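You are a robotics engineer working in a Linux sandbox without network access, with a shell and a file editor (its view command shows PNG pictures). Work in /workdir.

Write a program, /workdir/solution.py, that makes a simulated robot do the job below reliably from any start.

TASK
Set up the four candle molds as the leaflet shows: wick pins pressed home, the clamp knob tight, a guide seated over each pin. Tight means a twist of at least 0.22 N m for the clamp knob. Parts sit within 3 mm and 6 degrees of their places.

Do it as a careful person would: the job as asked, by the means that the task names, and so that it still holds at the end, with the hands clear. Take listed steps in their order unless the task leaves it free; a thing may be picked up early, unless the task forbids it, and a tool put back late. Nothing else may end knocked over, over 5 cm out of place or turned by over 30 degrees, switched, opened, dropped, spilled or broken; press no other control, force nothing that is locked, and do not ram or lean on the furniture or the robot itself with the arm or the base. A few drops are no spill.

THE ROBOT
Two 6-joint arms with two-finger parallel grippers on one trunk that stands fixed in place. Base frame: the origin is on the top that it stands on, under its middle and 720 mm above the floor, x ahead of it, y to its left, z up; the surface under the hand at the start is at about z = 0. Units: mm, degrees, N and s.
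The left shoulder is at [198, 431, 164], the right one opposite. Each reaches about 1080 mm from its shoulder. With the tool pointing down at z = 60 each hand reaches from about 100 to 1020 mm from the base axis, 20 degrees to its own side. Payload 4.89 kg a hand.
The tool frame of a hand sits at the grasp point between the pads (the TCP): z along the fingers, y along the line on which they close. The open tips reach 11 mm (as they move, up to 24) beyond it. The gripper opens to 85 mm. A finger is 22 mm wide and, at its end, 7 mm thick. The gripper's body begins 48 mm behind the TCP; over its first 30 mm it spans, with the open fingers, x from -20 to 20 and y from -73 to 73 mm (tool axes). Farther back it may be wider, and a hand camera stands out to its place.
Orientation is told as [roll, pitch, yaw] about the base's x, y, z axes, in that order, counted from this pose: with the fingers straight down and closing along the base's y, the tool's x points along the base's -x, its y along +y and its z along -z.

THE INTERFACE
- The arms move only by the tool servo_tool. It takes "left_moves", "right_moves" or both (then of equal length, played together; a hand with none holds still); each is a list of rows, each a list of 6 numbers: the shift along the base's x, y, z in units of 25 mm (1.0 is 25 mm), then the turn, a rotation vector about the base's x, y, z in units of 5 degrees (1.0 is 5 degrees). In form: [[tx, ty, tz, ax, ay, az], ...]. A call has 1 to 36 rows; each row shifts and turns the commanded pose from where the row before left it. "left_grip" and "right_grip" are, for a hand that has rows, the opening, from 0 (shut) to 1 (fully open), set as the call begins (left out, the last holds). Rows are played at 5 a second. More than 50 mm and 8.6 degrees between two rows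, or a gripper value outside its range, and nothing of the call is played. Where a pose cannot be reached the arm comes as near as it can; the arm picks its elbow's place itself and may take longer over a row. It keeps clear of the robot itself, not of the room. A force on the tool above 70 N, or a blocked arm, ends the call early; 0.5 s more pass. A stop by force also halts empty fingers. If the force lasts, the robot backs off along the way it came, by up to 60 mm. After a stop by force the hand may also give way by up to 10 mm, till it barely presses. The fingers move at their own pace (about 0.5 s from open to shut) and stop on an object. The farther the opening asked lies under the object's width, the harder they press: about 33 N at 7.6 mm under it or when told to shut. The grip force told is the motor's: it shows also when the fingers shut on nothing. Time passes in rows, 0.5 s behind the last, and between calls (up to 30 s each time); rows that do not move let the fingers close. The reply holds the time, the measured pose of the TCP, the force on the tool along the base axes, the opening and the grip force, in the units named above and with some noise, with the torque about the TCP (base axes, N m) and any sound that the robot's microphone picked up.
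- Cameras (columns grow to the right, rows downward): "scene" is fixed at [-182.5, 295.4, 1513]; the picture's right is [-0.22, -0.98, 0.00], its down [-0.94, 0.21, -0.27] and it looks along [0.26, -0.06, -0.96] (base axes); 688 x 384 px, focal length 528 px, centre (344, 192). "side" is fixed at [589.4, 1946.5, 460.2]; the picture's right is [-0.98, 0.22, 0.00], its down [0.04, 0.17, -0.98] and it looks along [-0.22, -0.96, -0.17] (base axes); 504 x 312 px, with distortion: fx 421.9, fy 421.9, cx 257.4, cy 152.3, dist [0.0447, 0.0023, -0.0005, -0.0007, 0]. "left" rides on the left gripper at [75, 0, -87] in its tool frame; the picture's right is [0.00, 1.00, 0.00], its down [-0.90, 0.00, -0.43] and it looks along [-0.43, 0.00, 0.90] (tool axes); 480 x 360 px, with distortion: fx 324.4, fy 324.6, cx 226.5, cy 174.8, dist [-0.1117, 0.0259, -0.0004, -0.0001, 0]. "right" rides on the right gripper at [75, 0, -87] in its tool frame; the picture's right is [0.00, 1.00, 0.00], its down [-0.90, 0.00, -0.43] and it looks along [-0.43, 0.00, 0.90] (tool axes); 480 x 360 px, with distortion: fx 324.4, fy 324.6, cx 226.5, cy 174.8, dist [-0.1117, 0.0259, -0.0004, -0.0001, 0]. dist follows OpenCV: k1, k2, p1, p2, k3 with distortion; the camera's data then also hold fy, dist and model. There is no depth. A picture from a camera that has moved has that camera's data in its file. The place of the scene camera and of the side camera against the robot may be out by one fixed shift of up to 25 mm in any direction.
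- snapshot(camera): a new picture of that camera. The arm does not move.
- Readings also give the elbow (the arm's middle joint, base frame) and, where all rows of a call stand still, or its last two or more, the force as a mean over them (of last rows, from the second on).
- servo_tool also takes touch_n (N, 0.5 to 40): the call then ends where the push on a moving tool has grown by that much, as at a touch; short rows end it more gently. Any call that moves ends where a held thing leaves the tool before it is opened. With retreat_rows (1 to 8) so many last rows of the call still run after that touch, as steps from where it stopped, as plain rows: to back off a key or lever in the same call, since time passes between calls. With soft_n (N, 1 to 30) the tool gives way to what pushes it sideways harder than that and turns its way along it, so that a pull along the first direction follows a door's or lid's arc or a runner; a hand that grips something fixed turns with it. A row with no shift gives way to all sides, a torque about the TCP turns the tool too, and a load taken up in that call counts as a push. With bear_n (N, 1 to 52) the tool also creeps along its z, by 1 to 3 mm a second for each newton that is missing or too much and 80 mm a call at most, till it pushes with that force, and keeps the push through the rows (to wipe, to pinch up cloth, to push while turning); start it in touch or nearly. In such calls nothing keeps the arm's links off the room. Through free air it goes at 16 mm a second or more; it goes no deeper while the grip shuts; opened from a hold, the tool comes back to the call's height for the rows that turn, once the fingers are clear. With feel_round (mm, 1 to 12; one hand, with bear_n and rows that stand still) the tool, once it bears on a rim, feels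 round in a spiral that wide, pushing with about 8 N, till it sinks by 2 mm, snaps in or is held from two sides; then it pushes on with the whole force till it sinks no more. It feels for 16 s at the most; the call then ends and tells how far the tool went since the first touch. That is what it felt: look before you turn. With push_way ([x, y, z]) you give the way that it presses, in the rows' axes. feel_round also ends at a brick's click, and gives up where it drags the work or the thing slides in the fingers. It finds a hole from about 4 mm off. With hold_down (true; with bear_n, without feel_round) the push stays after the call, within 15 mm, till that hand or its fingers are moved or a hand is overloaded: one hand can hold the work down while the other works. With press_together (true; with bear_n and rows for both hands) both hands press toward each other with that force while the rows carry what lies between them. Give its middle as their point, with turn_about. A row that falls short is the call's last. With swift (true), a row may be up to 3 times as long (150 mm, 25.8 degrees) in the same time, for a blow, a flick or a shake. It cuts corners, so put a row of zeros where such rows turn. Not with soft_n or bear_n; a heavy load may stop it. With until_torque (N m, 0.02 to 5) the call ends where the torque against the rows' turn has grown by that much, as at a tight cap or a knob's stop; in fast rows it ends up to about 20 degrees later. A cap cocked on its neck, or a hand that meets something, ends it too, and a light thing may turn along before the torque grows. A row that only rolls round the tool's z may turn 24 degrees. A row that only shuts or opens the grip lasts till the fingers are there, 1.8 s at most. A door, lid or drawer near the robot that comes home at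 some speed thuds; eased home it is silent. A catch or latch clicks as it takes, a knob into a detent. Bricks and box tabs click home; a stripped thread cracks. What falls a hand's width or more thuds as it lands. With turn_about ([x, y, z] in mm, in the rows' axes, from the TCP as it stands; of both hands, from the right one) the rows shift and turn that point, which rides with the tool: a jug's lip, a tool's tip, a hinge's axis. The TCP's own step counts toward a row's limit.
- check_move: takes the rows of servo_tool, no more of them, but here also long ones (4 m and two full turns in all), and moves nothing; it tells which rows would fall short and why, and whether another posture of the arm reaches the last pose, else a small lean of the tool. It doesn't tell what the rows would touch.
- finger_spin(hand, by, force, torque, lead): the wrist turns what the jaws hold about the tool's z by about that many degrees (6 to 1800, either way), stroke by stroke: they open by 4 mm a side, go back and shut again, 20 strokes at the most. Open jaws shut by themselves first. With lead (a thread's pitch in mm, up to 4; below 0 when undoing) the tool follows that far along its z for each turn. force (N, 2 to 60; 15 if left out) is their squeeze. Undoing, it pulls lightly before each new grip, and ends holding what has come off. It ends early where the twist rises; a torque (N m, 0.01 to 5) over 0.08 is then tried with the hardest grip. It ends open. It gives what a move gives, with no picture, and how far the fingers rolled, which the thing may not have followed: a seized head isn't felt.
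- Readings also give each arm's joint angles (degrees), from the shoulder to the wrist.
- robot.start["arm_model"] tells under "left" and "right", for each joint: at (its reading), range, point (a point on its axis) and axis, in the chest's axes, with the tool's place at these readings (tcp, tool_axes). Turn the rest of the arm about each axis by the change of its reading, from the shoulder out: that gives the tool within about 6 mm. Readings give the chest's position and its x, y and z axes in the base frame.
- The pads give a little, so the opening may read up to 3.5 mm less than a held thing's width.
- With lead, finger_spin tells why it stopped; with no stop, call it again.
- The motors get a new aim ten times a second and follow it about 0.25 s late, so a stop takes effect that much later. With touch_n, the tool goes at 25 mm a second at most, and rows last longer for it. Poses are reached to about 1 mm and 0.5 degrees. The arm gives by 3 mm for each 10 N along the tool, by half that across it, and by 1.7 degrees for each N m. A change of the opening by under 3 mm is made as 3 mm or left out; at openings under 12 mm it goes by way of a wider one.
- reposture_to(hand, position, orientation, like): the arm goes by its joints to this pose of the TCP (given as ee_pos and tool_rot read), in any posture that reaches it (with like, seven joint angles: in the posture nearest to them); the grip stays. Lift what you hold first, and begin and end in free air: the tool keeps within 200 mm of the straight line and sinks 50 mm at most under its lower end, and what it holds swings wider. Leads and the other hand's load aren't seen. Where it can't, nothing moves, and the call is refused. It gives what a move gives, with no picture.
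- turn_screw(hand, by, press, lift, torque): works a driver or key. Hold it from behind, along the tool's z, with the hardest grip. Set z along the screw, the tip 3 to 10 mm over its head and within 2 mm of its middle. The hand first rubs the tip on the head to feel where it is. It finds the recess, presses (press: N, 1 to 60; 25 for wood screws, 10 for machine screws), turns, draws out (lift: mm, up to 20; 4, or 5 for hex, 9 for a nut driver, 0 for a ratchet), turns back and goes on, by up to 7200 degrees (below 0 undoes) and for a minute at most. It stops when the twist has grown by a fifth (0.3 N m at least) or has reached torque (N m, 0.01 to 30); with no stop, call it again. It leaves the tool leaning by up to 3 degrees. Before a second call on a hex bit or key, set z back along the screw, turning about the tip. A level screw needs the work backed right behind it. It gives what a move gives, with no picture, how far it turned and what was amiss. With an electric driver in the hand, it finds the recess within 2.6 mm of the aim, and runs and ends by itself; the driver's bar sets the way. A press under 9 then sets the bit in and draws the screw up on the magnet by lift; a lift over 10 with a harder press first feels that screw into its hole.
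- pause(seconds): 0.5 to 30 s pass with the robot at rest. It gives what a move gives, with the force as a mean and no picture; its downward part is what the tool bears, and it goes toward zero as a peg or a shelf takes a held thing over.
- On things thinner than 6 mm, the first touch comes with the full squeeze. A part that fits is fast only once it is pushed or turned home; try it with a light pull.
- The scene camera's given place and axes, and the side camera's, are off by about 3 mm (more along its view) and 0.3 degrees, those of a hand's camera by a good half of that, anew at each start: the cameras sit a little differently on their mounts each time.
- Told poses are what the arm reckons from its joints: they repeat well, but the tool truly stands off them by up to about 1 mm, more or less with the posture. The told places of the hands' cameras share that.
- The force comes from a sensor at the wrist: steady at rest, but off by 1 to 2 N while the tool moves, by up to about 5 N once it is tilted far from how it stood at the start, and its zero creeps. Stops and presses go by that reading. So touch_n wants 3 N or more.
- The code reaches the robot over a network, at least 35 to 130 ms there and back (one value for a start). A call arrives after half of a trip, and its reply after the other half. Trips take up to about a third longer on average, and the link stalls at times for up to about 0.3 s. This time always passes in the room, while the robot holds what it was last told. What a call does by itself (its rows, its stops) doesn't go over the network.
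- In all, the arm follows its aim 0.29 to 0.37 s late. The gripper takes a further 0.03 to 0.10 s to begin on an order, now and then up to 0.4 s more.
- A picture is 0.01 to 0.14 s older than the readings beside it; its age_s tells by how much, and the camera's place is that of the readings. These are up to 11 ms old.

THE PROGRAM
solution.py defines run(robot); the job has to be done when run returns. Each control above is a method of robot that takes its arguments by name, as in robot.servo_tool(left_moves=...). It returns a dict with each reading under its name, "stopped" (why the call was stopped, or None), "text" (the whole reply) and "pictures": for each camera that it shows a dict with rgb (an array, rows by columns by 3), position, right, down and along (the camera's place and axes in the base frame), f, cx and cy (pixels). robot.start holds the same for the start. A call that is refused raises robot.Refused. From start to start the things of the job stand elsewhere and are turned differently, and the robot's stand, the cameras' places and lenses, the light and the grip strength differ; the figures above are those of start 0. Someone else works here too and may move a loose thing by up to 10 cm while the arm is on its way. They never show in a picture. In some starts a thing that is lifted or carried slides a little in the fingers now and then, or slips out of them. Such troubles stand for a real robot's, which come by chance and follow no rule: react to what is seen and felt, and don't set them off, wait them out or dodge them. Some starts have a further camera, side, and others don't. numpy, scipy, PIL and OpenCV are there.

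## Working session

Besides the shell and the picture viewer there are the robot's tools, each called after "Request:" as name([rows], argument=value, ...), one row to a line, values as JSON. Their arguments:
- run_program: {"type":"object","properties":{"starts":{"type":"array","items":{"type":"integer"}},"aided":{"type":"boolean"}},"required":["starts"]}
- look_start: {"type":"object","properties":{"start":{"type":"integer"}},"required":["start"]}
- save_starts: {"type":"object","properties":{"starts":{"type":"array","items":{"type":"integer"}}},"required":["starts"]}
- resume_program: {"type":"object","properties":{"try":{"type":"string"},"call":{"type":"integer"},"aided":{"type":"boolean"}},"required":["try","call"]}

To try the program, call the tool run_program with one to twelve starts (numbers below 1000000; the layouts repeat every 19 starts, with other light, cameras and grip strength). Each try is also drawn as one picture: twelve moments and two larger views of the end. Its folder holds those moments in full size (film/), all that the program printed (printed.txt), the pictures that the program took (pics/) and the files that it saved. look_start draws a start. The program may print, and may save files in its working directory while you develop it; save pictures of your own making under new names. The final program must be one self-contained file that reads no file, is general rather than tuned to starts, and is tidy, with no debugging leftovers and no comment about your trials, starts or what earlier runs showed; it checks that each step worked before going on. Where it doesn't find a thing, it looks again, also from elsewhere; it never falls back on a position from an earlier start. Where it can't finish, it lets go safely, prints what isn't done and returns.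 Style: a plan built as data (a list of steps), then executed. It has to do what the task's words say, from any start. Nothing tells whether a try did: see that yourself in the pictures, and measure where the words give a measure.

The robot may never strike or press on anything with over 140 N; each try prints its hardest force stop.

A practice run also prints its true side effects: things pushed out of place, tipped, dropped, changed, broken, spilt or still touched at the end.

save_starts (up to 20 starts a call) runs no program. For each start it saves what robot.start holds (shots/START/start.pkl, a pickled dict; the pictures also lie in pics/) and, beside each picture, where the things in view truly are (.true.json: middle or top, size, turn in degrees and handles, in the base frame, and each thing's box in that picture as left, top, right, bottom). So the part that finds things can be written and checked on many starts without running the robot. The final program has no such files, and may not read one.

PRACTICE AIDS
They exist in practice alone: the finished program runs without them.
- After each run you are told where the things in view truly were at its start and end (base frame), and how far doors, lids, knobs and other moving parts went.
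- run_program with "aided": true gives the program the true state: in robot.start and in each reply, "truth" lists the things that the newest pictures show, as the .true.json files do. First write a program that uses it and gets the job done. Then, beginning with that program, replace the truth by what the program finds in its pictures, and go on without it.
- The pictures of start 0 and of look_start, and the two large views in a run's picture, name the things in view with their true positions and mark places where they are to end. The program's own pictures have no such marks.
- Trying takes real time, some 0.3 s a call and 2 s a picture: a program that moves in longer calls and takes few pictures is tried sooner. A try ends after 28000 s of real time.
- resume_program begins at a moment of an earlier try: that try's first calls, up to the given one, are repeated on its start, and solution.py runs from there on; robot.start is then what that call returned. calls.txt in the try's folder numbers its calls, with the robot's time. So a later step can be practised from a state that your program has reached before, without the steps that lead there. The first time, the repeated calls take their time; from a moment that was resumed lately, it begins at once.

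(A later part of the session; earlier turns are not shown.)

```bash
cd /workdir; cat src/40_arms.py
```

```text
# ---------------------------------------------------------------------------
# Moving one arm, and finding ways for it that keep clear of everything.
# ---------------------------------------------------------------------------

MAST = [post(np.eye(4), 48, 0, 60), block(np.eye(4), (-90, 65), (-25, 25), (70, 108)),
        block(shift(z=100) @ turn(y=-15), (-36, 36), (-36, 36), (0, 1000))]
CRUISE_FLOOR = 160.0        # a travelling hand and its load clear the pins, even if the load slides
LOW_FLOORS = 40.0, 58.0, 98.0
HUBS = (560, 420), (430, 520), (650, 520), (340, 460)   # reaches and heights of the wrist for detours
SLIDE = 12.0                # a travelling load needs so much more room under it than beside it
SELF_GAP = 41.0             # the arm keeps this far from its own column and upper arm
ELBOW_GAP = 20.0            # its elbow this far from the mast
TABLE_GAP = 25.0            # and its wrist this far over the table


class Trouble(Exception):
    """A step did not go as it should."""


class NoWay(Trouble):
    """An arm can't get to a pose."""


def short_row(reply):
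    """The number of the first row that a reply says is out of reach; 0 if there is none."""
    found = re.search(r"\(row (\d+):", reply["text"])
    return int(found[1]) if found else 0


class Arm:
    def __init__(self, robot, name):
        self.robot, self.name = robot, name
        first_axis = robot.start["arm_model"][name]["point"][0]
        self.kinematics = Kinematics(np.add(first_axis, robot.start["chest position"]))
        self.snapped = False        # whether something was heard to snap home since it last took a thing
        self.note(robot.start)
        self.aim = self.pose
        self.barred = []            # postures that the robot has said it can't take
        self.tint = None            # of the table, as its camera shows it
        self.mount = np.eye(4)      # the correction of its camera's told place
        self.calibrated = False
        self.held = None            # the thing in its fingers
        self.hold = None            # the way in which it has taken that thing
        self.grip = np.eye(4)       # that thing's pose in the tool frame
        self.source = None          # the tool's pose at which it took it
        self.attitude = np.eye(4)   # the pose on a level spot in which it can put that thing down

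    def note(self, reply):
        def reading(key):
            return np.array(reply[f"{self.name}_{key}"], float)
        self.pose = shift(*reading("ee_pos"))
        self.pose[:3, :3] = Rotation.from_euler("xyz", reading("tool_rot"), degrees=True).as_matrix()
        self.pose = self.pose @ TOOL_DOWN
        self.opening = float(reading("grip_width"))
        self.force = reading("mean force" if f"{self.name}_mean force" in reply else "ft_force")
        self.snapped |= any(line.startswith("heard") and "snap" in line for line in reply["text"].splitlines())
        self.reply = reply

    def play(self, poses, opening=None, **options):
        """Sends the hand through the poses; returns why it was stopped, or None."""
        poses = list(poses)
        if opening is not None:
            options[f"{self.name}_grip"] = float(np.clip(opening / FULL_OPENING, 0.0, 1.0))
        for first in range(0, len(poses), 36):
            stretch = [self.aim] + poses[first:first + 36]
            rows = [np.r_[(place_of(end) - place_of(start)) / 25, rotation_between(start, end) / 5].round(5).tolist()
                    for start, end in zip(stretch, stretch[1:])]
            moves = {f"{self.name}_moves": rows}
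            if len(rows) > 5 and "bear_n" not in options:
                self.check_reach(self.robot.check_move(**moves), stretch)
            self.note(self.robot.servo_tool(**moves, **options))
            self.aim = self.pose if self.reply["stopped"] or short_row(self.reply) else stretch[-1]
            if self.reply["stopped"]: log("   stop", self.name, self.reply["stopped"][:90], self.opening, desc(self.pose @ TOOL_DOWN), self.force, self.reply["clock"])  #dev
            if "hear" in self.reply["text"] or "sound" in self.reply["text"]: log("   SOUND", [l for l in self.reply["text"].splitlines() if "hear" in l or "sound" in l], self.reply["clock"])  #dev
            self.check_load()
            self.check_reach(self.reply, stretch)
            if self.reply["stopped"]:
                return self.reply["stopped"]
        return None

    def check_reach(self, reply, poses):
        if row := short_row(reply):
            log("   SHORT", self.name, "stopped" in reply and "clock" in reply, [l for l in reply["text"].splitlines() if "(row" in l], self.kinematics.postures(poses[row]).round())  #dev
            self.barred.append(self.kinematics.postures(poses[row])[0])
            raise NoWay(f"the {self.name} arm can't go where it is sent")

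    def check_load(self):
        """Notices a lost load; fingers that have closed to the opening asked for are empty."""
        if self.held and (self.opening < self.hold.squeeze + 1.0 or "left the tool" in (self.reply["stopped"] or "")):
            thing, self.held = self.held, None
            thing.put("lost", self.pose @ self.grip)
            raise Trouble(f"the {thing.kind.name} has left the {self.name} hand")

    def feel_to(self, pose, force, step=5.0):
        """Goes straight toward a pose until the hand meets a force; returns whether it did."""
        return bool(self.play(along(straight(self.aim, pose), step, 4)[1:], touch_n=force))

    def settle(self, pose):
        """Takes out what the hand stands off a pose that it has been sent to, in free air."""
        for _ in range(3):
            off = place_of(pose) - place_of(self.pose)
            if length(off[:2]) < 0.6 and abs(off[2]) < 0.8 and length(rotation_between(self.pose, pose)) < 0.45:
                break
            self.aim = self.pose
            self.play([*along(straight(self.pose, pose), 10, 4)[1:], pose])
        self.aim = pose

    def stay(self, rows=2, opening=None, **options):
        return self.play([self.aim] * rows, opening, **options)

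    def follow(self, legs, opening=None):
        """Runs along legs through free air, easing to a halt after each."""
        step, swing = (30.0, 6.0) if self.held else (42.0, 7.5)
        poses = []
        for leg in legs:
            stretch = along(leg, step, swing, eased=True)
            poses += [*stretch[1:], stretch[-1]]
        stopped = self.play(poses + (poses[-1:] or [self.aim] * 3), opening)
        if stopped:
            raise Trouble(f"the {self.name} arm was stopped: {stopped}")

    def spheres(self, poses, opening, load=None):
        """Groups of spheres on the arm at tool poses; None if it can't take them all."""
        poses = np.reshape(poses, (-1, 4, 4))
        postures = self.kinematics.postures(poses)
        groups = self.kinematics.links(postures)
        if (groups is None or (np.abs(np.diff(postures[:, 5])) > 180).any()
                or any((np.abs(postures - other)[:, :3] < (2.5, 25, 25)).all(1).any() for other in self.barred)):
            return None
        groups["hand"] = carried(poses, hand_spheres(opening))
        groups["load"] = carried(poses, np.zeros((0, 4)) if load is None else load)
        return groups

    def body(self, pose):
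        """All the spheres of the arm and its load at one pose."""
        postures = self.kinematics.postures(pose)
        parts = [*(self.kinematics.links(postures, checked=False)).values(),
                 carried(pose[None], hand_spheres(self.opening))]
        return np.concatenate(parts + ([carried(pose[None], self.load())] if self.held else []), 1)

    def column(self):
        """The spheres of the part of it that never moves."""
        return beads(self.kinematics.shoulder - 130 * UP, self.kinematics.shoulder + 15 * UP, 62, 5)[None]

    def load(self):
        return self.held.kind.spheres(self.grip) if self.held else None


class ImaginedArm(Arm):
    """A copy of an arm that moves in thought only."""

    def __init__(self, arm):
        vars(self).update(vars(arm))

    def play(self, poses, opening=None, **options):
        self.pose = self.aim = list(poses)[-1]
        self.opening = self.opening if opening is None else opening


class Space:
    """What one arm has to keep clear of, with its fingers at an opening and a load in them."""

    def __init__(self, arm, blocks, other, opening, load):
        self.arm, self.blocks, self.other, self.opening, self.load = arm, blocks, other, opening, load

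    def room(self, poses, near=False):
        """The room to spare at these poses. Near its work, the hand may come close and the load may touch."""
        groups = self.arm.spheres(poses, self.opening, self.load)
        if groups is None:
            return -np.inf
        hand, gripper, load = groups["hand"], groups["hand"][:, len(BOX):], groups["load"]
        front = np.concatenate([gripper, groups["wrist"]], 1)
        limbs = np.concatenate([groups["upper arm"], groups["forearm"], groups["wrist"]], 1)
        trunk = np.concatenate([groups["column"], groups["upper arm"]], 1)
        tests = [lambda: 10 * (hand[..., 2] - hand[..., 3]).min(),
                 lambda: (limbs[..., 2] - limbs[..., 3]).min() - TABLE_GAP,
                 lambda: gap_to_blocks(hand, self.blocks) - (2 if near else 14),
                 lambda: gap_to_blocks(np.concatenate([limbs, groups["shoulder cap"]], 1), self.blocks) - 8,
                 lambda: gap_to_blocks(np.concatenate([hand, limbs], 1), MAST) - 6,
                 lambda: gap_to_blocks(groups["upper arm"], MAST) - ELBOW_GAP,
                 lambda: gap_between(front, trunk) - SELF_GAP,
                 lambda: gap_between(groups["forearm"], groups["column"]) - SELF_GAP,
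                 lambda: gap_between(np.concatenate([gripper, load, limbs], 1), self.other) - SELF_GAP]
        if load.size:
            tests += [lambda: gap_between(load, trunk) - 8,
                      lambda: gap_to_blocks(load, MAST) if near else
                      gap_to_blocks(np.r_[load, load - (0, 0, SLIDE, 0)], MAST + self.blocks) - 16]
        least = np.inf
        for test in tests:
            least = min(least, test())
            if least < 0:
                break
        return least

    def passable(self, leg, near=False):
        poses = along(leg, 10.0 if near else 16.0, 5.0)
        return all(self.room(poses[::stride], near) >= 0 for stride in ((6, 1) if len(poses) > 18 else (1,)))

    def swing(self, start, end):
        """The leg on which the arm's posture changes evenly."""
        first, last = self.arm.kinematics.postures(np.array([start, end]))
        return lambda shares: self.arm.kinematics.poses(first + np.outer(shares, last - first))

    def lowest(self, pose):
        """The height of the lowest point of the hand and its load."""
        groups = (carried(pose[None], spheres)
                  for spheres in (hand_spheres(self.opening), self.load) if spheres is not None)
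        return min((group[..., 2] - group[..., 3]).min() for group in groups)

    def exits(self, pose):
        """Ways from a pose up to cruising height, each as its corner poses."""
        outward = (place_of(pose) - self.arm.kinematics.shoulder) * (1, 1, 0)
        back = -pose[:3, 2] / max(-pose[2, 2], 0.3)
        for rise in CRUISE_FLOOR - self.lowest(pose) + np.array([0, 130, 250]):
            if rise < 3:
                yield [pose]
                continue
            yield [pose, shift(z=rise) @ pose]
            if pose[2, 2] > -0.95:
                yield [pose, shift(z=rise) @ aligned(shift(*place_of(pose)) @ TOOL_DOWN, pose, 0)]
            for clear in (60, 100):
                if clear < rise:
                    middle, aside = shift(*clear * back) @ pose, 90 if length(outward) < 550 else -90
                    yield [pose, middle, shift(*outward * aside / length(outward) + (rise - clear) * UP) @ middle]

    def open_exits(self, pose, most=3):
        ways = (way for way in self.exits(pose)
                if self.room(way[-1], near=len(way) == 1) >= 0
                and all(self.passable(straight(a, b), near=True) for a, b in zip(way, way[1:])))
        return list(itertools.islice(ways, most))

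    def hubs(self, pose, most=4):
        """Upright poses high over the table to which the arm can swing from this one."""
        heading, *_, twist = self.arm.kinematics.postures(pose)[0]
        hubs = self.arm.kinematics.poses(np.array([(heading + aside, reach, height, 0, 0, twist)
                                                   for aside in (0, -25, 25, -50, 50) for reach, height in HUBS]))
        return list(itertools.islice((hub for hub in hubs if self.passable(self.swing(pose, hub))), most))

    def low_way(self, start, end):
        """Legs that keep a load close over the table, so that it would not fall far; None if none are clear."""
        across = np.cross(UP, place_of(end) - place_of(start)) / max(apart(start, end), 1.0)
        for floor in (floor for floor in LOW_FLOORS if floor > self.lowest(end) - 22):
            first, last = (shift(z=max(0.0, floor - self.lowest(pose))) @ pose for pose in (start, end))
            up, down = straight(start, first), straight(last, end)
            if not (self.passable(up, near=True) and self.passable(down, near=True)):
                continue
            middle = self.swing(first, last)(np.array([0.5]))[0]
            for vias in [[]] + [[shift(*aside * across) @ middle] for aside in (60, -60, 120, -120, 190, -190)]:
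                swings = [self.swing(a, b) for a, b in zip([first, *vias], [*vias, last])]
                if all(self.room(via) >= 0 for via in vias) and all(map(self.passable, swings)):
                    return [up, *swings, down]
        return None

    def way(self, start, end):
        """Legs from one pose to another; None if no clear ones are found."""
        if apart(start, end) < 40 and length(rotation_between(start, end)) < 20:
            if self.passable(straight(start, end), near=True):
                return [straight(start, end)]
        if self.arm.held and not isinstance(self.arm, ImaginedArm) and (legs := self.low_way(start, end)):
            return legs
        escapes = (way for way in self.exits(start) if self.room(way[-1]) >= 0)
        ends = self.open_exits(start) or list(itertools.islice(escapes, 1)), self.open_exits(end)
        for by_hubs in (False, True):
            outs, backs = ([(way, [hub]) for way in ways for hub in self.hubs(way[-1])][:6] if by_hubs
                           else [(way, []) for way in ways] for ways in ends)
            for first, last in sorted(itertools.product(range(len(outs)), range(len(backs))), key=sum):
                (out, out_hub), (back, back_hub) = outs[first], backs[last]
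                stations = [out[-1], *out_hub, *back_hub, back[-1]]
                swings = [self.swing(a, b) for a, b in zip(stations, stations[1:])]
                if self.passable(swings[len(out_hub)]):
                    return ([straight(a, b) for a, b in zip(out, out[1:])] + swings
                            + [straight(a, b) for a, b in zip(back[::-1], back[-2::-1])])
        return None
```

```bash
cd /workdir; cat src/60_bench.py src/90_plan.py; cat dev/w9.py
```

```text
# ---------------------------------------------------------------------------
# The bench: what is known of it, and the two arms' travel over it.
# ---------------------------------------------------------------------------

# Postures (heading, reach, height) in which an arm waits while the other works.
PARKING = [(-110, 400, 460), (-70, 380, 460), (-150, 400, 460), (-40, 400, 460), (-20, 380, 480), (-5, 380, 480),
           (-10, 600, 480), (-10, 330, 600), (15, 600, 500), (30, 450, 620), (45, 350, 700)]
BACK_WALL = block(np.eye(4), (790, 900), (-2000, 2000), (0, 1500))
# Measured from the table's right end: the wall beyond it, the window in that, and the corner where candles stand.
SIDE = [block(np.eye(4), (-900, 900), (-2000, -90), (0, 1500)), block(np.eye(4), (-900, -60), (-2000, -48), (0, 1500)),
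        block(np.eye(4), (640, 900), (-2000, 320), (0, 135))]
FOOT, MAST_FOOT = Solid(drum(78, 0, 135)), Solid(drum(50, 0, 70))
BALL = np.r_[circle(0.7, -0.7, corners=8), circle(1, 0, corners=8), circle(0.7, 0.7, corners=8), [UP, -UP]]


class Bench:
    def __init__(self, robot):
        self.robot = robot
        self.arms = [Arm(robot, "left"), Arm(robot, "right")]
        self.things = [Thing(kind) for kind in KINDS for _ in range(kind.count)]
        self.base, self.rack = self.of(base)[0], self.of(rack)[0]
        self.leaflet = None
        body = self.arms[1].body(self.arms[1].pose)[0]
        self.span = (min(-LEAST_REACH, (body[:, 1] - body[:, 3]).min() + 70), 900.0)    # of the table in y
        self.views = []                 # the pictures of the survey
        self.doubts = []                # places that have to be looked at closely
        self.shunned = []               # tool poses at which a hand has met something
        self.freed = False              # whether the parts that the molds would hem in have been moved
        self.reviewed = False

    def other(self, arm):
        return self.arms[arm is self.arms[0]]

    def of(self, kind, *states):
        return [thing for thing in self.things if thing.kind is kind and (thing.state in states or not states)]

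    def lost(self):
        return [thing for thing in self.things if thing.state == "lost"]

    def standing(self):
        return [thing for thing in self.things if thing.state in ("loose", "fitted")]

    def fitted(self, kind, site):
        return next((thing for thing in self.of(kind, "fitted") if thing.site == site), None)

    def imagined(self, *members):
        """A copy of the bench on which to try things out in thought, and the copies of these arms or things."""
        twins = {thing: copy.copy(thing) for thing in self.things} | {arm: ImaginedArm(arm) for arm in self.arms}
        bench = copy.copy(self)
        bench.things, bench.arms = [twins[thing] for thing in self.things], [twins[arm] for arm in self.arms]
        bench.base, bench.rack = twins[self.base], twins[self.rack]
        for thing in bench.things:
            thing.carrier = twins.get(thing.carrier)
        for arm in bench.arms:
            arm.held = twins.get(arm.held)
        return bench, *(twins[member] for member in members)

    def without(self, *things):
        """The bench as it would be with some things gone."""
        bench, *gone = self.imagined(*things)
        bench.things = [thing for thing in bench.things if thing not in gone]
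        return bench

    def shape_of(self, thing):
        """A thing's shape together with all that sits in it."""
        shape = thing.shape
        for other in self.standing():
            if other.carrier is thing:
                shape += (other.shape.hiding() if other.kind is pin else other.shape).moved(other.relative)
        if thing is self.base:
            shape = sum((rim for site, rim in enumerate(OPEN_POCKETS) if not self.fitted(seal, site)), shape)
        return shape

    def solids(self, ignore=None):
        """What is known to stand on the table, each solid with its pose, but for one thing and what sits in it."""
        fixtures = [(FOOT, shift(*arm.kinematics.shoulder[:2])) for arm in self.arms] + [(MAST_FOOT, np.eye(4))]
        if self.leaflet is not None:
            fixtures.append((LEAFLET.solids[0], self.leaflet))
        return fixtures + [(solid, thing.pose) for thing in self.standing() for solid in thing.shape.solids
                           if ignore is None or ignore not in (thing, thing.carrier)]

    def on_table(self, points):
        x, y = points[..., 0], points[..., 1]
        return (TABLE_FRONT < x) & (x < TABLE_BACK) & (self.span[0] < y) & (y < self.span[1])

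    def shuns(self, pose):
        return any(length(place_of(pose) - place_of(other)) < 20 and length(rotation_between(pose, other)) < 25
                   for other in self.shunned)

    def mishap(self, pose, what):
        """The trouble to raise where a hand has met something on its way to a pose."""
        self.shunned.append(pose)
        self.doubts.append(place_of(pose) * (1, 1, 0))
        return Trouble(what)

    def blocks(self, ignore=()):
        if self.leaflet is None:
            leaflet = block(shift(500) @ turn(y=LEAFLET_LEAN), (0, 30), (-2000, 2000), (0, LEAFLET_LENGTH))
        else:
            leaflet = block(self.leaflet, (0, 30), (-LEAFLET_HALF - 2, LEAFLET_HALF + 2), (0, LEAFLET_LENGTH))
        return ([BACK_WALL, leaflet] + [replace(item, pose=shift(y=self.span[0]) @ item.pose) for item in SIDE]
                + [item for thing in self.standing() if thing not in ignore for item in thing.kind.blocks(thing.pose)])

    def space(self, arm, opening=None, ignore=(), other_at=None):
        """The room for an arm; unless the other's pose is given, that one is taken to make way."""
        other = self.other(arm)
        return Space(arm, self.blocks(ignore), other.column() if other_at is None else other.body(other_at),
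                     arm.opening if opening is None else opening, arm.load())

    def parkings(self, arm):
        """The poses in which this arm can wait clear of the room."""
        space = self.space(arm)
        poses = arm.kinematics.poses(np.array([(*posture, 0, 0, posture[0] / 3) for posture in PARKING], float))
        return (pose for pose in poses if space.room(pose) >= 0)

    def go(self, arm, pose, opening=None, then=()):
        """Brings the hand to a pose; the other arm first makes way for that and for the poses to follow."""
        other = self.other(arm)
        alone = self.space(arm, opening)
        if alone.room(pose, near=True) < 0 or alone.way(arm.aim, pose) is None:
            raise NoWay(f"the {arm.name} hand has no room where it is to go")
        for attempt in range(2):
            for parked in itertools.chain([other.aim], self.parkings(other)):
                space = self.space(arm, opening, other_at=parked)
                if Space(arm, [], space.other, space.opening, space.load).room([pose, *then], near=True) < 0:
                    continue
                legs = space.way(arm.aim, pose)
                aside = ([] if parked is other.aim
                         else legs and self.space(other, other_at=arm.aim).way(other.aim, parked))
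                if legs and aside is not None:
                    if aside:
                        other.follow(aside)
                    return self.arrive(arm, legs, opening, then)
            if attempt == 0:
                self.park(arm)
        raise NoWay(f"the {arm.name} arm finds no clear way")

    def arrive(self, arm, legs, opening, then):
        """Runs along legs; where work is to follow, the last one down among the parts is felt along."""
        above, pose = legs[-1](np.array([0.0, 1.0]))
        guarded = len(then) > 0 and above[2, 3] > pose[2, 3] + 15
        arm.follow(legs[:-1] if guarded else legs, opening)
        if guarded and arm.play(along(legs[-1], 5, 4)[1:], touch_n=10):
            arm.follow([straight(arm.aim, above)])
            raise self.mishap(then[0], f"the {arm.name} hand met something on its way down")
        arm.settle(pose)

    def can_go(self, arm, pose, then=(), opening=None):
        bench, arm = self.imagined(arm)
        try:
            bench.go(arm, pose, opening, then)
        except NoWay:
            return False
        return True

    def park(self, arm):
        space = self.space(arm, other_at=self.other(arm).aim)
        legs = next(filter(None, (space.way(arm.aim, pose) for pose in self.parkings(arm))), None)
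        if legs:
            arm.follow(legs)

    def look(self, arm):
        """A picture from the hand's camera, without the robot."""
        reply = self.robot.snapshot(camera=arm.name)
        LOG["truth"] = reply.get("truth")  #dev
        picture = reply["pictures"][arm.name]
        if arm.tint is None:
            arm.tint = table_tint(picture)
        view, other = View(picture, arm.tint, arm.mount), self.other(arm)
        links = arm.kinematics.links(arm.kinematics.postures(arm.pose), checked=False)
        spheres = np.r_[links["column"][0], links["upper arm"][0], other.body(other.pose)[0]]
        spheres = spheres[(spheres[:, 2] > 130) & (spheres[:, 3] > 14) & (view.local(spheres[:, :3])[:, 2] > 0)]
        view.blind = (view.silhouette([apply(arm.pose, body) for body in finger_bodies(arm.opening)], 4)
                      | view.silhouette([sphere[:3] + sphere[3] * BALL for sphere in spheres])
                      | view.silhouette([item.corners for item in MAST[1:]]))
        view.arm = arm
        keep(self, arm, view, picture)  #dev
        return view
# ---------------------------------------------------------------------------
# The plan. The first step that is not done is always the one worked on, so
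# whatever is lost or undone on the way is taken up again.
# ---------------------------------------------------------------------------

@dataclass(frozen=True)
class Step:
    title: str
    is_done: callable
    action: callable
    arguments: tuple = ()
    tries: int = 6


def fitting_steps(kind, verb, fastening=None):
    """The steps for all parts of a kind: each is put in its place and, if need be, made fast."""
    for site in FITTINGS[kind].sites:
        name = f"the {kind.name}" if site is None else f"{kind.name} {site + 1}"
        yield Step(f"{verb} {name}", is_fitted, fit_part, (kind, site))
        if fastening:
            yield Step(f"{fastening} {name}", is_fast, fasten, (kind, site), tries=3)


PLAN = [
    Step("look over the table", is_surveyed, survey, tries=2),
    Step("find the mold base", has_base, search_again, tries=2),
    Step("check the right camera", is_calibrated, calibrate, (1,)),
    Step("check the left camera", is_calibrated, calibrate, (0,)),
    Step("find what is lost", all_found, search),
    Step("clear the mold base", is_base_clear, clear_base),
    Step("draw the mold base clear of the shoulders", has_room, draw_base_out, tries=3),
    *fitting_steps(seal, "seat"),
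    Step("move the parts that the molds would hem in", are_parts_free, free_parts),
    *fitting_steps(pin, "insert", "press home"),
    *fitting_steps(tube, "stand"),
    *fitting_steps(plate, "lay on"),
    *fitting_steps(knob, "put on", "tighten"),
    *fitting_steps(guide, "seat"),
    Step("look the molds over", is_reviewed, review, tries=2),
]


def open_steps(bench):
    return [step for step in PLAN if not step.is_done(bench, *step.arguments)]


def clear_hands(bench):
    """Puts down whatever is still held, and takes both hands away."""
    for arm in bench.arms:
        try:
            if arm.held:
                set_aside(bench, arm)
            bench.park(arm)
        except (Trouble, bench.robot.Refused) as trouble:
            print(f"The {arm.name} hand is not clear: {trouble}")


def run(robot):
    bench, failures = Bench(robot), collections.Counter()
    start_log(bench)  #dev
    while (steps := open_steps(bench)) and failures[steps[0]] < steps[0].tries:
        step = steps[0]
        log("==", step.title, clock(bench))  #dev
        try:
            step.action(bench, *step.arguments)
            if not step.is_done(bench, *step.arguments):
                raise Trouble("not done yet")
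        except Exception as trouble:    # whatever went wrong, the hands have to be cleared in the end
            if not isinstance(trouble, (Trouble, robot.Refused)): print("UNEXPECTED", __import__("traceback").format_exc())  #dev
            failures[step] += 1
            print(f"{step.title}: {trouble}")
    clear_hands(bench)
    print("Not done: " + "; ".join(step.title for step in steps) if steps else "The four molds are set up.")
from rv import *
from w7 import tests
b,arm,v=load('047_start93',35)
stub()
t=[t for t in b.of(seal,'loose')][0]
arm.pose=arm.aim=tool_at(301.3,425,128,61.1); arm.opening=42.8; t.put('lost',shift(301,425,100))
for a in b.arms: print(a.name,a.kinematics.postures(a.aim).round(),desc(a.aim@TOOL_DOWN))
o=b.other(arm)
for a in b.arms:
    sp=b.space(a,other_at=b.other(a).aim)
    print(a.name,'here',tests(sp,a.aim,True),'alone',tests(b.space(a),a.aim,True))
    for w in list(sp.exits(a.aim))[:7]: print(' exit',desc(w[-1]),tests(sp,w[-1]),[tests(sp,along(straight(x,c),10,5),True) for x,c in zip(w,w[1:])])
    for p in b.parkings(a): print('  park',a.kinematics.postures(p).round(),sp.way(a.aim,p) is not None,b.space(a).way(a.aim,p) is not None,tests(sp,along(sp.swing(a.aim,p),16,5)))
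```

```bash
cd /workdir; cat src/65_search.py
```

```text
# ---------------------------------------------------------------------------
# Looking the table over, checking on what is known, and searching for what is lost.
# ---------------------------------------------------------------------------

# Where the hands' cameras look over the table from: (arm, x, y, z, the tool's yaw, its lean).
VIEWPOINTS = [(0, 400, 400, 520, 0, 25), (0, 330, 620, 420, 35, 45), (0, 300, 170, 480, 0, 42),
              (1, 400, -400, 520, 0, 25), (1, 300, -170, 480, 0, 42), (1, 300, 0, 470, 0, -12),
              (1, 230, -60, 450, -90, 10), (1, 420, -150, 420, 45, 45), (1, 300, -330, 480, -90, -10),
              (1, 330, -330, 480, -55, -5), (0, 230, 60, 450, 90, 10), (0, 420, 150, 420, -45, 45),
              (0, 290, 470, 480, 90, 0), (0, 300, 300, 470, 0, -12), (1, 300, -300, 470, 0, -12)]
FIRST_ROUND = 6     # so many of them are always taken
# Where they look at one place from: (the camera's distance, its height, the tool's lean).
RINGS, OVERHEAD = [(175, 245, -10), (150, 380, 4)], (-50, 430, 25)
CAMERA_IN_TOOL = (75.0, 0.0, -87.0)


def seeing_from(x, y, z, yaw, lean):
    """The tool's pose that has its camera at this place."""
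    return tool_at(x, y, z, yaw, lean) @ shift(*np.negative(CAMERA_IN_TOOL))


def nearest_arms(bench, place):
    return sorted(bench.arms, key=lambda arm: length((arm.kinematics.shoulder - place)[:2]))


def unladen(view):
    """A view without what its own hand holds."""
    arm = view.arm
    return view.without(arm.held.kind.shape.mask(arm.pose @ arm.grip, view, 5)) if arm.held else view


def look_from(bench, arm, pose):
    """A picture taken with the hand at a pose; None if it can't get there."""
    opening = arm.opening if arm.held else FULL_OPENING
    if bench.space(arm, opening).room(pose) < 0:
        return None
    try:
        bench.go(arm, pose)
    except NoWay:
        return None
    if arm.opening < opening - 3:
        arm.stay(3, opening)
    return unladen(bench.look(arm))


def look_round(bench, place, rings, most):
    """Pictures of a place from different sides."""
    views, yaws = [], []
    arms = sorted(nearest_arms(bench, place), key=lambda arm: arm.held is not None)
    for (distance, height, lean), arm in itertools.product(rings, arms):
        poses = {yaw: seeing_from(*apply(shift(*place) @ turn(z=yaw), (-distance, 0, height)), yaw, lean)
                 for yaw in range(0, 360, 30)}
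        while poses and len(views) < most:
            yaw = min(poses, key=lambda yaw: twist_cost(arm, poses[yaw]))
            pose = poses.pop(yaw)
            if all(abs(wrap(yaw - other)) > 75 for other in yaws) and (view := look_from(bench, arm, pose)):
                views.append(view)
                yaws.append(yaw)
    return views


def twist_cost(arm, pose):
    """Grows as the wrist has to turn far, or near to its stops."""
    now, then = arm.kinematics.postures(np.array([arm.pose, pose]))[:, 5]
    return np.nan_to_num(abs(then - now) / 30 + max(0.0, abs(then) - 140) / 3, nan=100.0)


def take_stock(bench):
    """Works out from the survey's pictures where the parts rest."""
    for thing in bench.things:
        thing.put("lost", None)
    for kind in KINDS:
        views = bench.views
        covers = [(LEAFLET, bench.leaflet), (BASE, bench.base.pose)]
        for shape, pose in [cover for cover in covers if cover[1] is not None]:
            views = [view.without(shape.mask(pose, view)) for view in views]
        poses = [pose for pose in sightings(kind, views, ((TABLE_FRONT - 30, TABLE_BACK), bench.span))
                 if is_free(bench, kind, pose)]
        for thing, pose in zip(bench.of(kind), poses):
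            thing.put("loose", pose)
    stock_rack(bench)


def is_free(bench, kind, pose):
    """Whether a part at this pose is on the table, and not under the leaflet."""
    middle = kind.middle(pose)
    x, y, _ = (-np.inf, 0, 0) if bench.leaflet is None else apply(inverse(bench.leaflet), middle)
    return bench.on_table(middle) and (x < -6 or abs(y) > LEAFLET_HALF + 20)


def stock_rack(bench):
    for thing, slot in zip(bench.of(pin), RACK_SLOTS):
        if thing.pose is None and bench.rack.state == "loose":
            thing.put("loose", bench.rack.pose @ slot, bench.rack)


def is_surveyed(bench):
    return bench.leaflet is not None and len(bench.views) >= FIRST_ROUND


def survey(bench):
    """Looks over the table from one place after another until the leaflet and all the parts are seen."""
    for index, *camera in VIEWPOINTS:
        view = look_from(bench, bench.arms[index], seeing_from(*camera))
        if view is None:
            continue
        bench.views.append(view)
        end = min((end for view in bench.views for end in table_ends(view)), key=abs, default=None)
        if end is not None:
            bench.span = sorted((end, end - np.sign(end) * 2 * TABLE_HALF))
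        leaflet, ends = leaflet_pose(bench.views)
        if ends == 2 or len(bench.views) >= FIRST_ROUND:
            bench.leaflet = leaflet
        if is_surveyed(bench):
            take_stock(bench)
        log("  looked", view.arm.name, len(bench.views), "lost:", [thing.kind.name for thing in bench.lost()] * is_surveyed(bench), bench.span, ends)  #dev
        if not bench.lost():
            return


def is_calibrated(bench, index):
    return bench.arms[index].calibrated


def calibrate(bench, index):
    """Learns how a hand's camera sits on its mount by looking at the base from all round."""
    arm, (x, y, _) = bench.arms[index], place_of(bench.base.pose)
    poses = [tool_at(x, y, height, yaw) for yaw, height in zip(range(-180, 180, 72), (320, 175, 175, 320, 175))]
    poses.sort(key=lambda pose: arm.kinematics.postures(pose)[0, 5])
    views = list(filter(None, (look_from(bench, arm, pose) for pose in poses)))
    if len(views) < 3:
        raise Trouble(f"the {arm.name} camera can't be brought round the base")
    fit = fit_shape(bench.shape_of(bench.base), bench.base.pose, views, (10, 10, 0, 0, 0, 5), (12, 8, 4, 2, 2),
                    mount_slack=(3, 3, 3, 0.3, 0.3, 0.3))
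    log("  mount", arm.name, len(views), desc(fit.mount), desc(fit.pose), round(fit.match, 2))  #dev
    if not fit.good(0.7):
        raise loss(bench.base)
    arm.mount, arm.calibrated = arm.mount @ fit.mount, True
    bench.base.put("loose", fit.pose)
    for view in bench.views:
        if view.arm is arm:
            view.pose = view.pose @ fit.mount
    for thing in bench.standing():
        if thing.carrier is None and thing is not bench.base:
            fit = refit(thing.kind, thing.shape, thing.pose, bench.views, 4.0)
            if fit.good(0.5):
                thing.put("loose", fit.pose)


def loss(thing):
    """The trouble to raise where a thing is not at its place."""
    thing.put("lost", thing.pose)
    return Trouble(f"the {thing.kind.name} is not where it should be")


def sight(bench, thing, view, slack):
    """Whether a picture agrees with a thing's pose within some slack; a loose thing's pose is corrected."""
    fit = refit(thing.kind, bench.shape_of(thing), thing.pose, [view.among(bench.solids(thing))], slack)
    log("  sight", thing.kind.name, desc(inverse(thing.pose) @ fit.pose), round(fit.match, 2), round(fit.seen, 2))  #dev
    if fit.seen < 0.1:
        return True
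    if fit.match < (0.55 if tilt_of(thing.pose) < 3 and thing is not bench.base else 0.45):
        return False
    if thing.state == "fitted":
        return (misfit(fit.pose, thing.pose, thing.kind.period) < (3, 3, 5, 5)).all()
    thing.put("loose", fit.pose)
    return True


def is_exposed(bench, thing):
    """Whether a thing shows on its own, and could have been moved on its own."""
    if thing.state == "loose":
        return thing.carrier is None
    covers = {seal: bench.fitted(pin, thing.site), tube: bench.fitted(plate, None), plate: bench.fitted(knob, None)}
    return thing.kind is not pin and not covers.get(thing.kind)


def slot_of(bench, kind, pose):
    """The place in the rack that a pin stands in, either end up; None for any other part or pose."""
    slots = [bench.rack.pose @ slot for slot in RACK_SLOTS] if kind is pin and bench.rack.state == "loose" else []
    return next((slot for slot in slots for end in (pose, pose @ END_OVER_END)
                 if (misfit(end, slot, 0) < (4, 30, 6, 1)).all()), None)


def locate(bench, kind, views, place):
    """The pose of a part of this kind that the pictures show near a place and that is not known yet, or None."""
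    region = [(centre - 200, centre + 200) for centre in place[:2]]
    if not kind.holds:
        poses = sightings(kind, views, region)
        if kind is base and bench.fitted(plate, None):
            rise = bench.fitted(plate, None).relative[2, 3]
            poses += [shift(z=-rise) @ pose for pose in sightings(plate, views, region, rise)]
        return next(iter(poses), None)
    views = [view.among(bench.solids()) for view in views]
    images = [strays(view, kind, plain_ground(bench, view, kind)) for view in views]
    guesses = sightings(kind, views, region)[:kind.count] + backed_poses(kind, views, images, place)
    over = shift(*kind.shape.middle) @ turn(x=180) @ shift(*-kind.shape.middle)
    guesses += [pose @ over for pose in guesses[:5] if kind is not pin]
    guesses += [shift(z=rise) @ seat @ flip for seat in free_seats(bench, kind).values()
                for rise in (0, FITTINGS[kind].entry - FITTINGS[kind].seat) for flip in (np.eye(4), over)
                if apart(seat, shift(*place)) < 150]
    fits = [fit_freely(kind, pose, views) for pose in guesses]
    fits = filter(None, (pin_fit(fit, views, images) for fit in fits)) if kind is pin else fits
    fits = list(fits)  #dev
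    for fit in sorted(fits, key=lambda fit: fit.points * (0.4 - fit.match))[:3]: log("   fit", kind.name, desc(fit.pose), round(tilt_of(fit.pose)), round(fit.match, 2), round(fit.seen, 2), fit.points, is_borne(kind, fit.pose, bench.standing()))  #dev
    others = bench.standing()
    fits = [fit for fit in fits if fit.good(0.55, 0.25) and is_free(bench, kind, fit.pose)
            and not is_known(kind, fit.pose, others)
            and (is_borne(kind, fit.pose, others) or slot_of(bench, kind, fit.pose) is not None)]
    return settled(kind, max(fits, key=lambda fit: fit.points * (fit.match - 0.4)).pose) if fits else None


def plain_ground(bench, view, kind):
    """Where a picture shows the level tops on which a part may lie, off their edges, which look like pins."""
    margins = {0.0: 17 if kind is pin else 9, 18.0: 7}
    margins |= {thing.pose[2, 3] + 5: 7 for thing in bench.of(plate, "fitted")}
    margins |= {thing.pose[2, 3] + 23: 7 for thing in bench.of(seal, "fitted") if kind is pin}
    heights = np.where(bench.on_table(view.surface), view.surface[..., 2], np.inf)
    return sum(cv2.erode(np.uint8(abs(heights - level) < 0.5), np.ones((margin, margin), np.uint8))
               for level, margin in margins.items())


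def free_seats(bench, kind):
    sites = FITTINGS[kind].sites if kind.holds and has_base(bench) else ()
    return {site: seat_of(bench, kind, site) for site in sites if not bench.fitted(kind, site)}


def lodge(bench, thing, pose):
    """Notes where a thing was found; one that lies on its seat counts as fitted."""
    kind = thing.kind
    if not kind.holds and thing.pose is not None:
        pose = aligned(pose, thing.pose, kind.period)
    if kind is pin and tilt_of(pose) > 90:
        pose = pose @ END_OVER_END
    log("  found", kind.name, desc(pose), round(tilt_of(pose)), truth_near(kind, pose))  #dev
    thing.put("loose", pose)
    thing.fast = False
    stock_rack(bench)
    if (slot := slot_of(bench, kind, pose)) is not None:
        thing.put("loose", slot, bench.rack)
    for site, seat in free_seats(bench, kind).items():
        if (misfit(pose, seat, kind.period) < FITTINGS[kind].leeway).all():
            thing.put("fitted", pose if kind is knob else aligned(seat, pose, kind.period), bench.base, site)


def examine(bench, place):
    """Looks at a place from all round: checks on the things known near it, and locates lost ones."""
    log("  examine", place.round())  #dev
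    among_pins = bench.of(pin, "fitted") and length((place - bench.base.middle)[:2]) < 100
    views = look_round(bench, np.r_[place[:2], 70 if among_pins else 25], RINGS, 4)
    if not views:
        return
    for thing in bench.standing():
        if length((thing.middle - place)[:2]) < 180 and is_exposed(bench, thing):
            showing = [view for view in views if share_in_view(thing.shape, thing.pose, view) > 0.8]
            if len(showing) > 1 and not any(sight(bench, thing, view, 4.0) for view in showing):
                print(loss(thing))
    for kind in KINDS:
        for thing in bench.of(kind, "lost"):
            pose = locate(bench, kind, views, place)
            if pose is None:
                break
            lodge(bench, thing, pose)


def clues(bench):
    """Places at which lost things may be: where they were last, then where pictures from above show something."""
    last = [thing.middle for thing in bench.lost() if thing.pose is not None]
    yield from last
    centre = last[0] if last else np.zeros(3)
    sweep = sorted(VIEWPOINTS, key=lambda viewpoint: length(viewpoint[1:3] - centre[:2]))
    for view in filter(None, itertools.chain(
            (view for place in last for view in look_round(bench, place * (1, 1, 0), [OVERHEAD], 2)),
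            (look_from(bench, bench.arms[index], seeing_from(*camera)) for index, *camera in sweep))):
        for kind in KINDS:
            if bench.of(kind, "lost"):
                view = view.among(bench.solids())
                image = strays(view, kind, plain_ground(bench, view, kind))
                for place in sorted(stray_places(view, image, kind), key=lambda place: length(place - centre))[:3]:
                    if bench.of(kind, "lost"):
                        yield place


def has_base(bench):
    return bench.base.state == "loose"


def all_found(bench):
    return not bench.lost() and not bench.doubts


def search(bench):
    """Examines one place after another until nothing is lost; what doesn't turn up is missing till it is needed."""
    examined = []
    while bench.doubts:
        examined.append(bench.doubts.pop())
        examine(bench, examined[-1])
    for place in clues(bench) if bench.lost() else ():
        if all(length((place - other)[:2]) > 50 for other in examined):
            examined.append(place)
            examine(bench, place)
        if not bench.lost():
            return
    for thing in bench.lost():
        print(f"The {thing.kind.name} is missing.")
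        thing.put("missing", thing.pose)


def search_again(bench):
    for thing in bench.things:
        if thing.state == "missing":
            thing.put("lost", thing.pose)
    search(bench)
```

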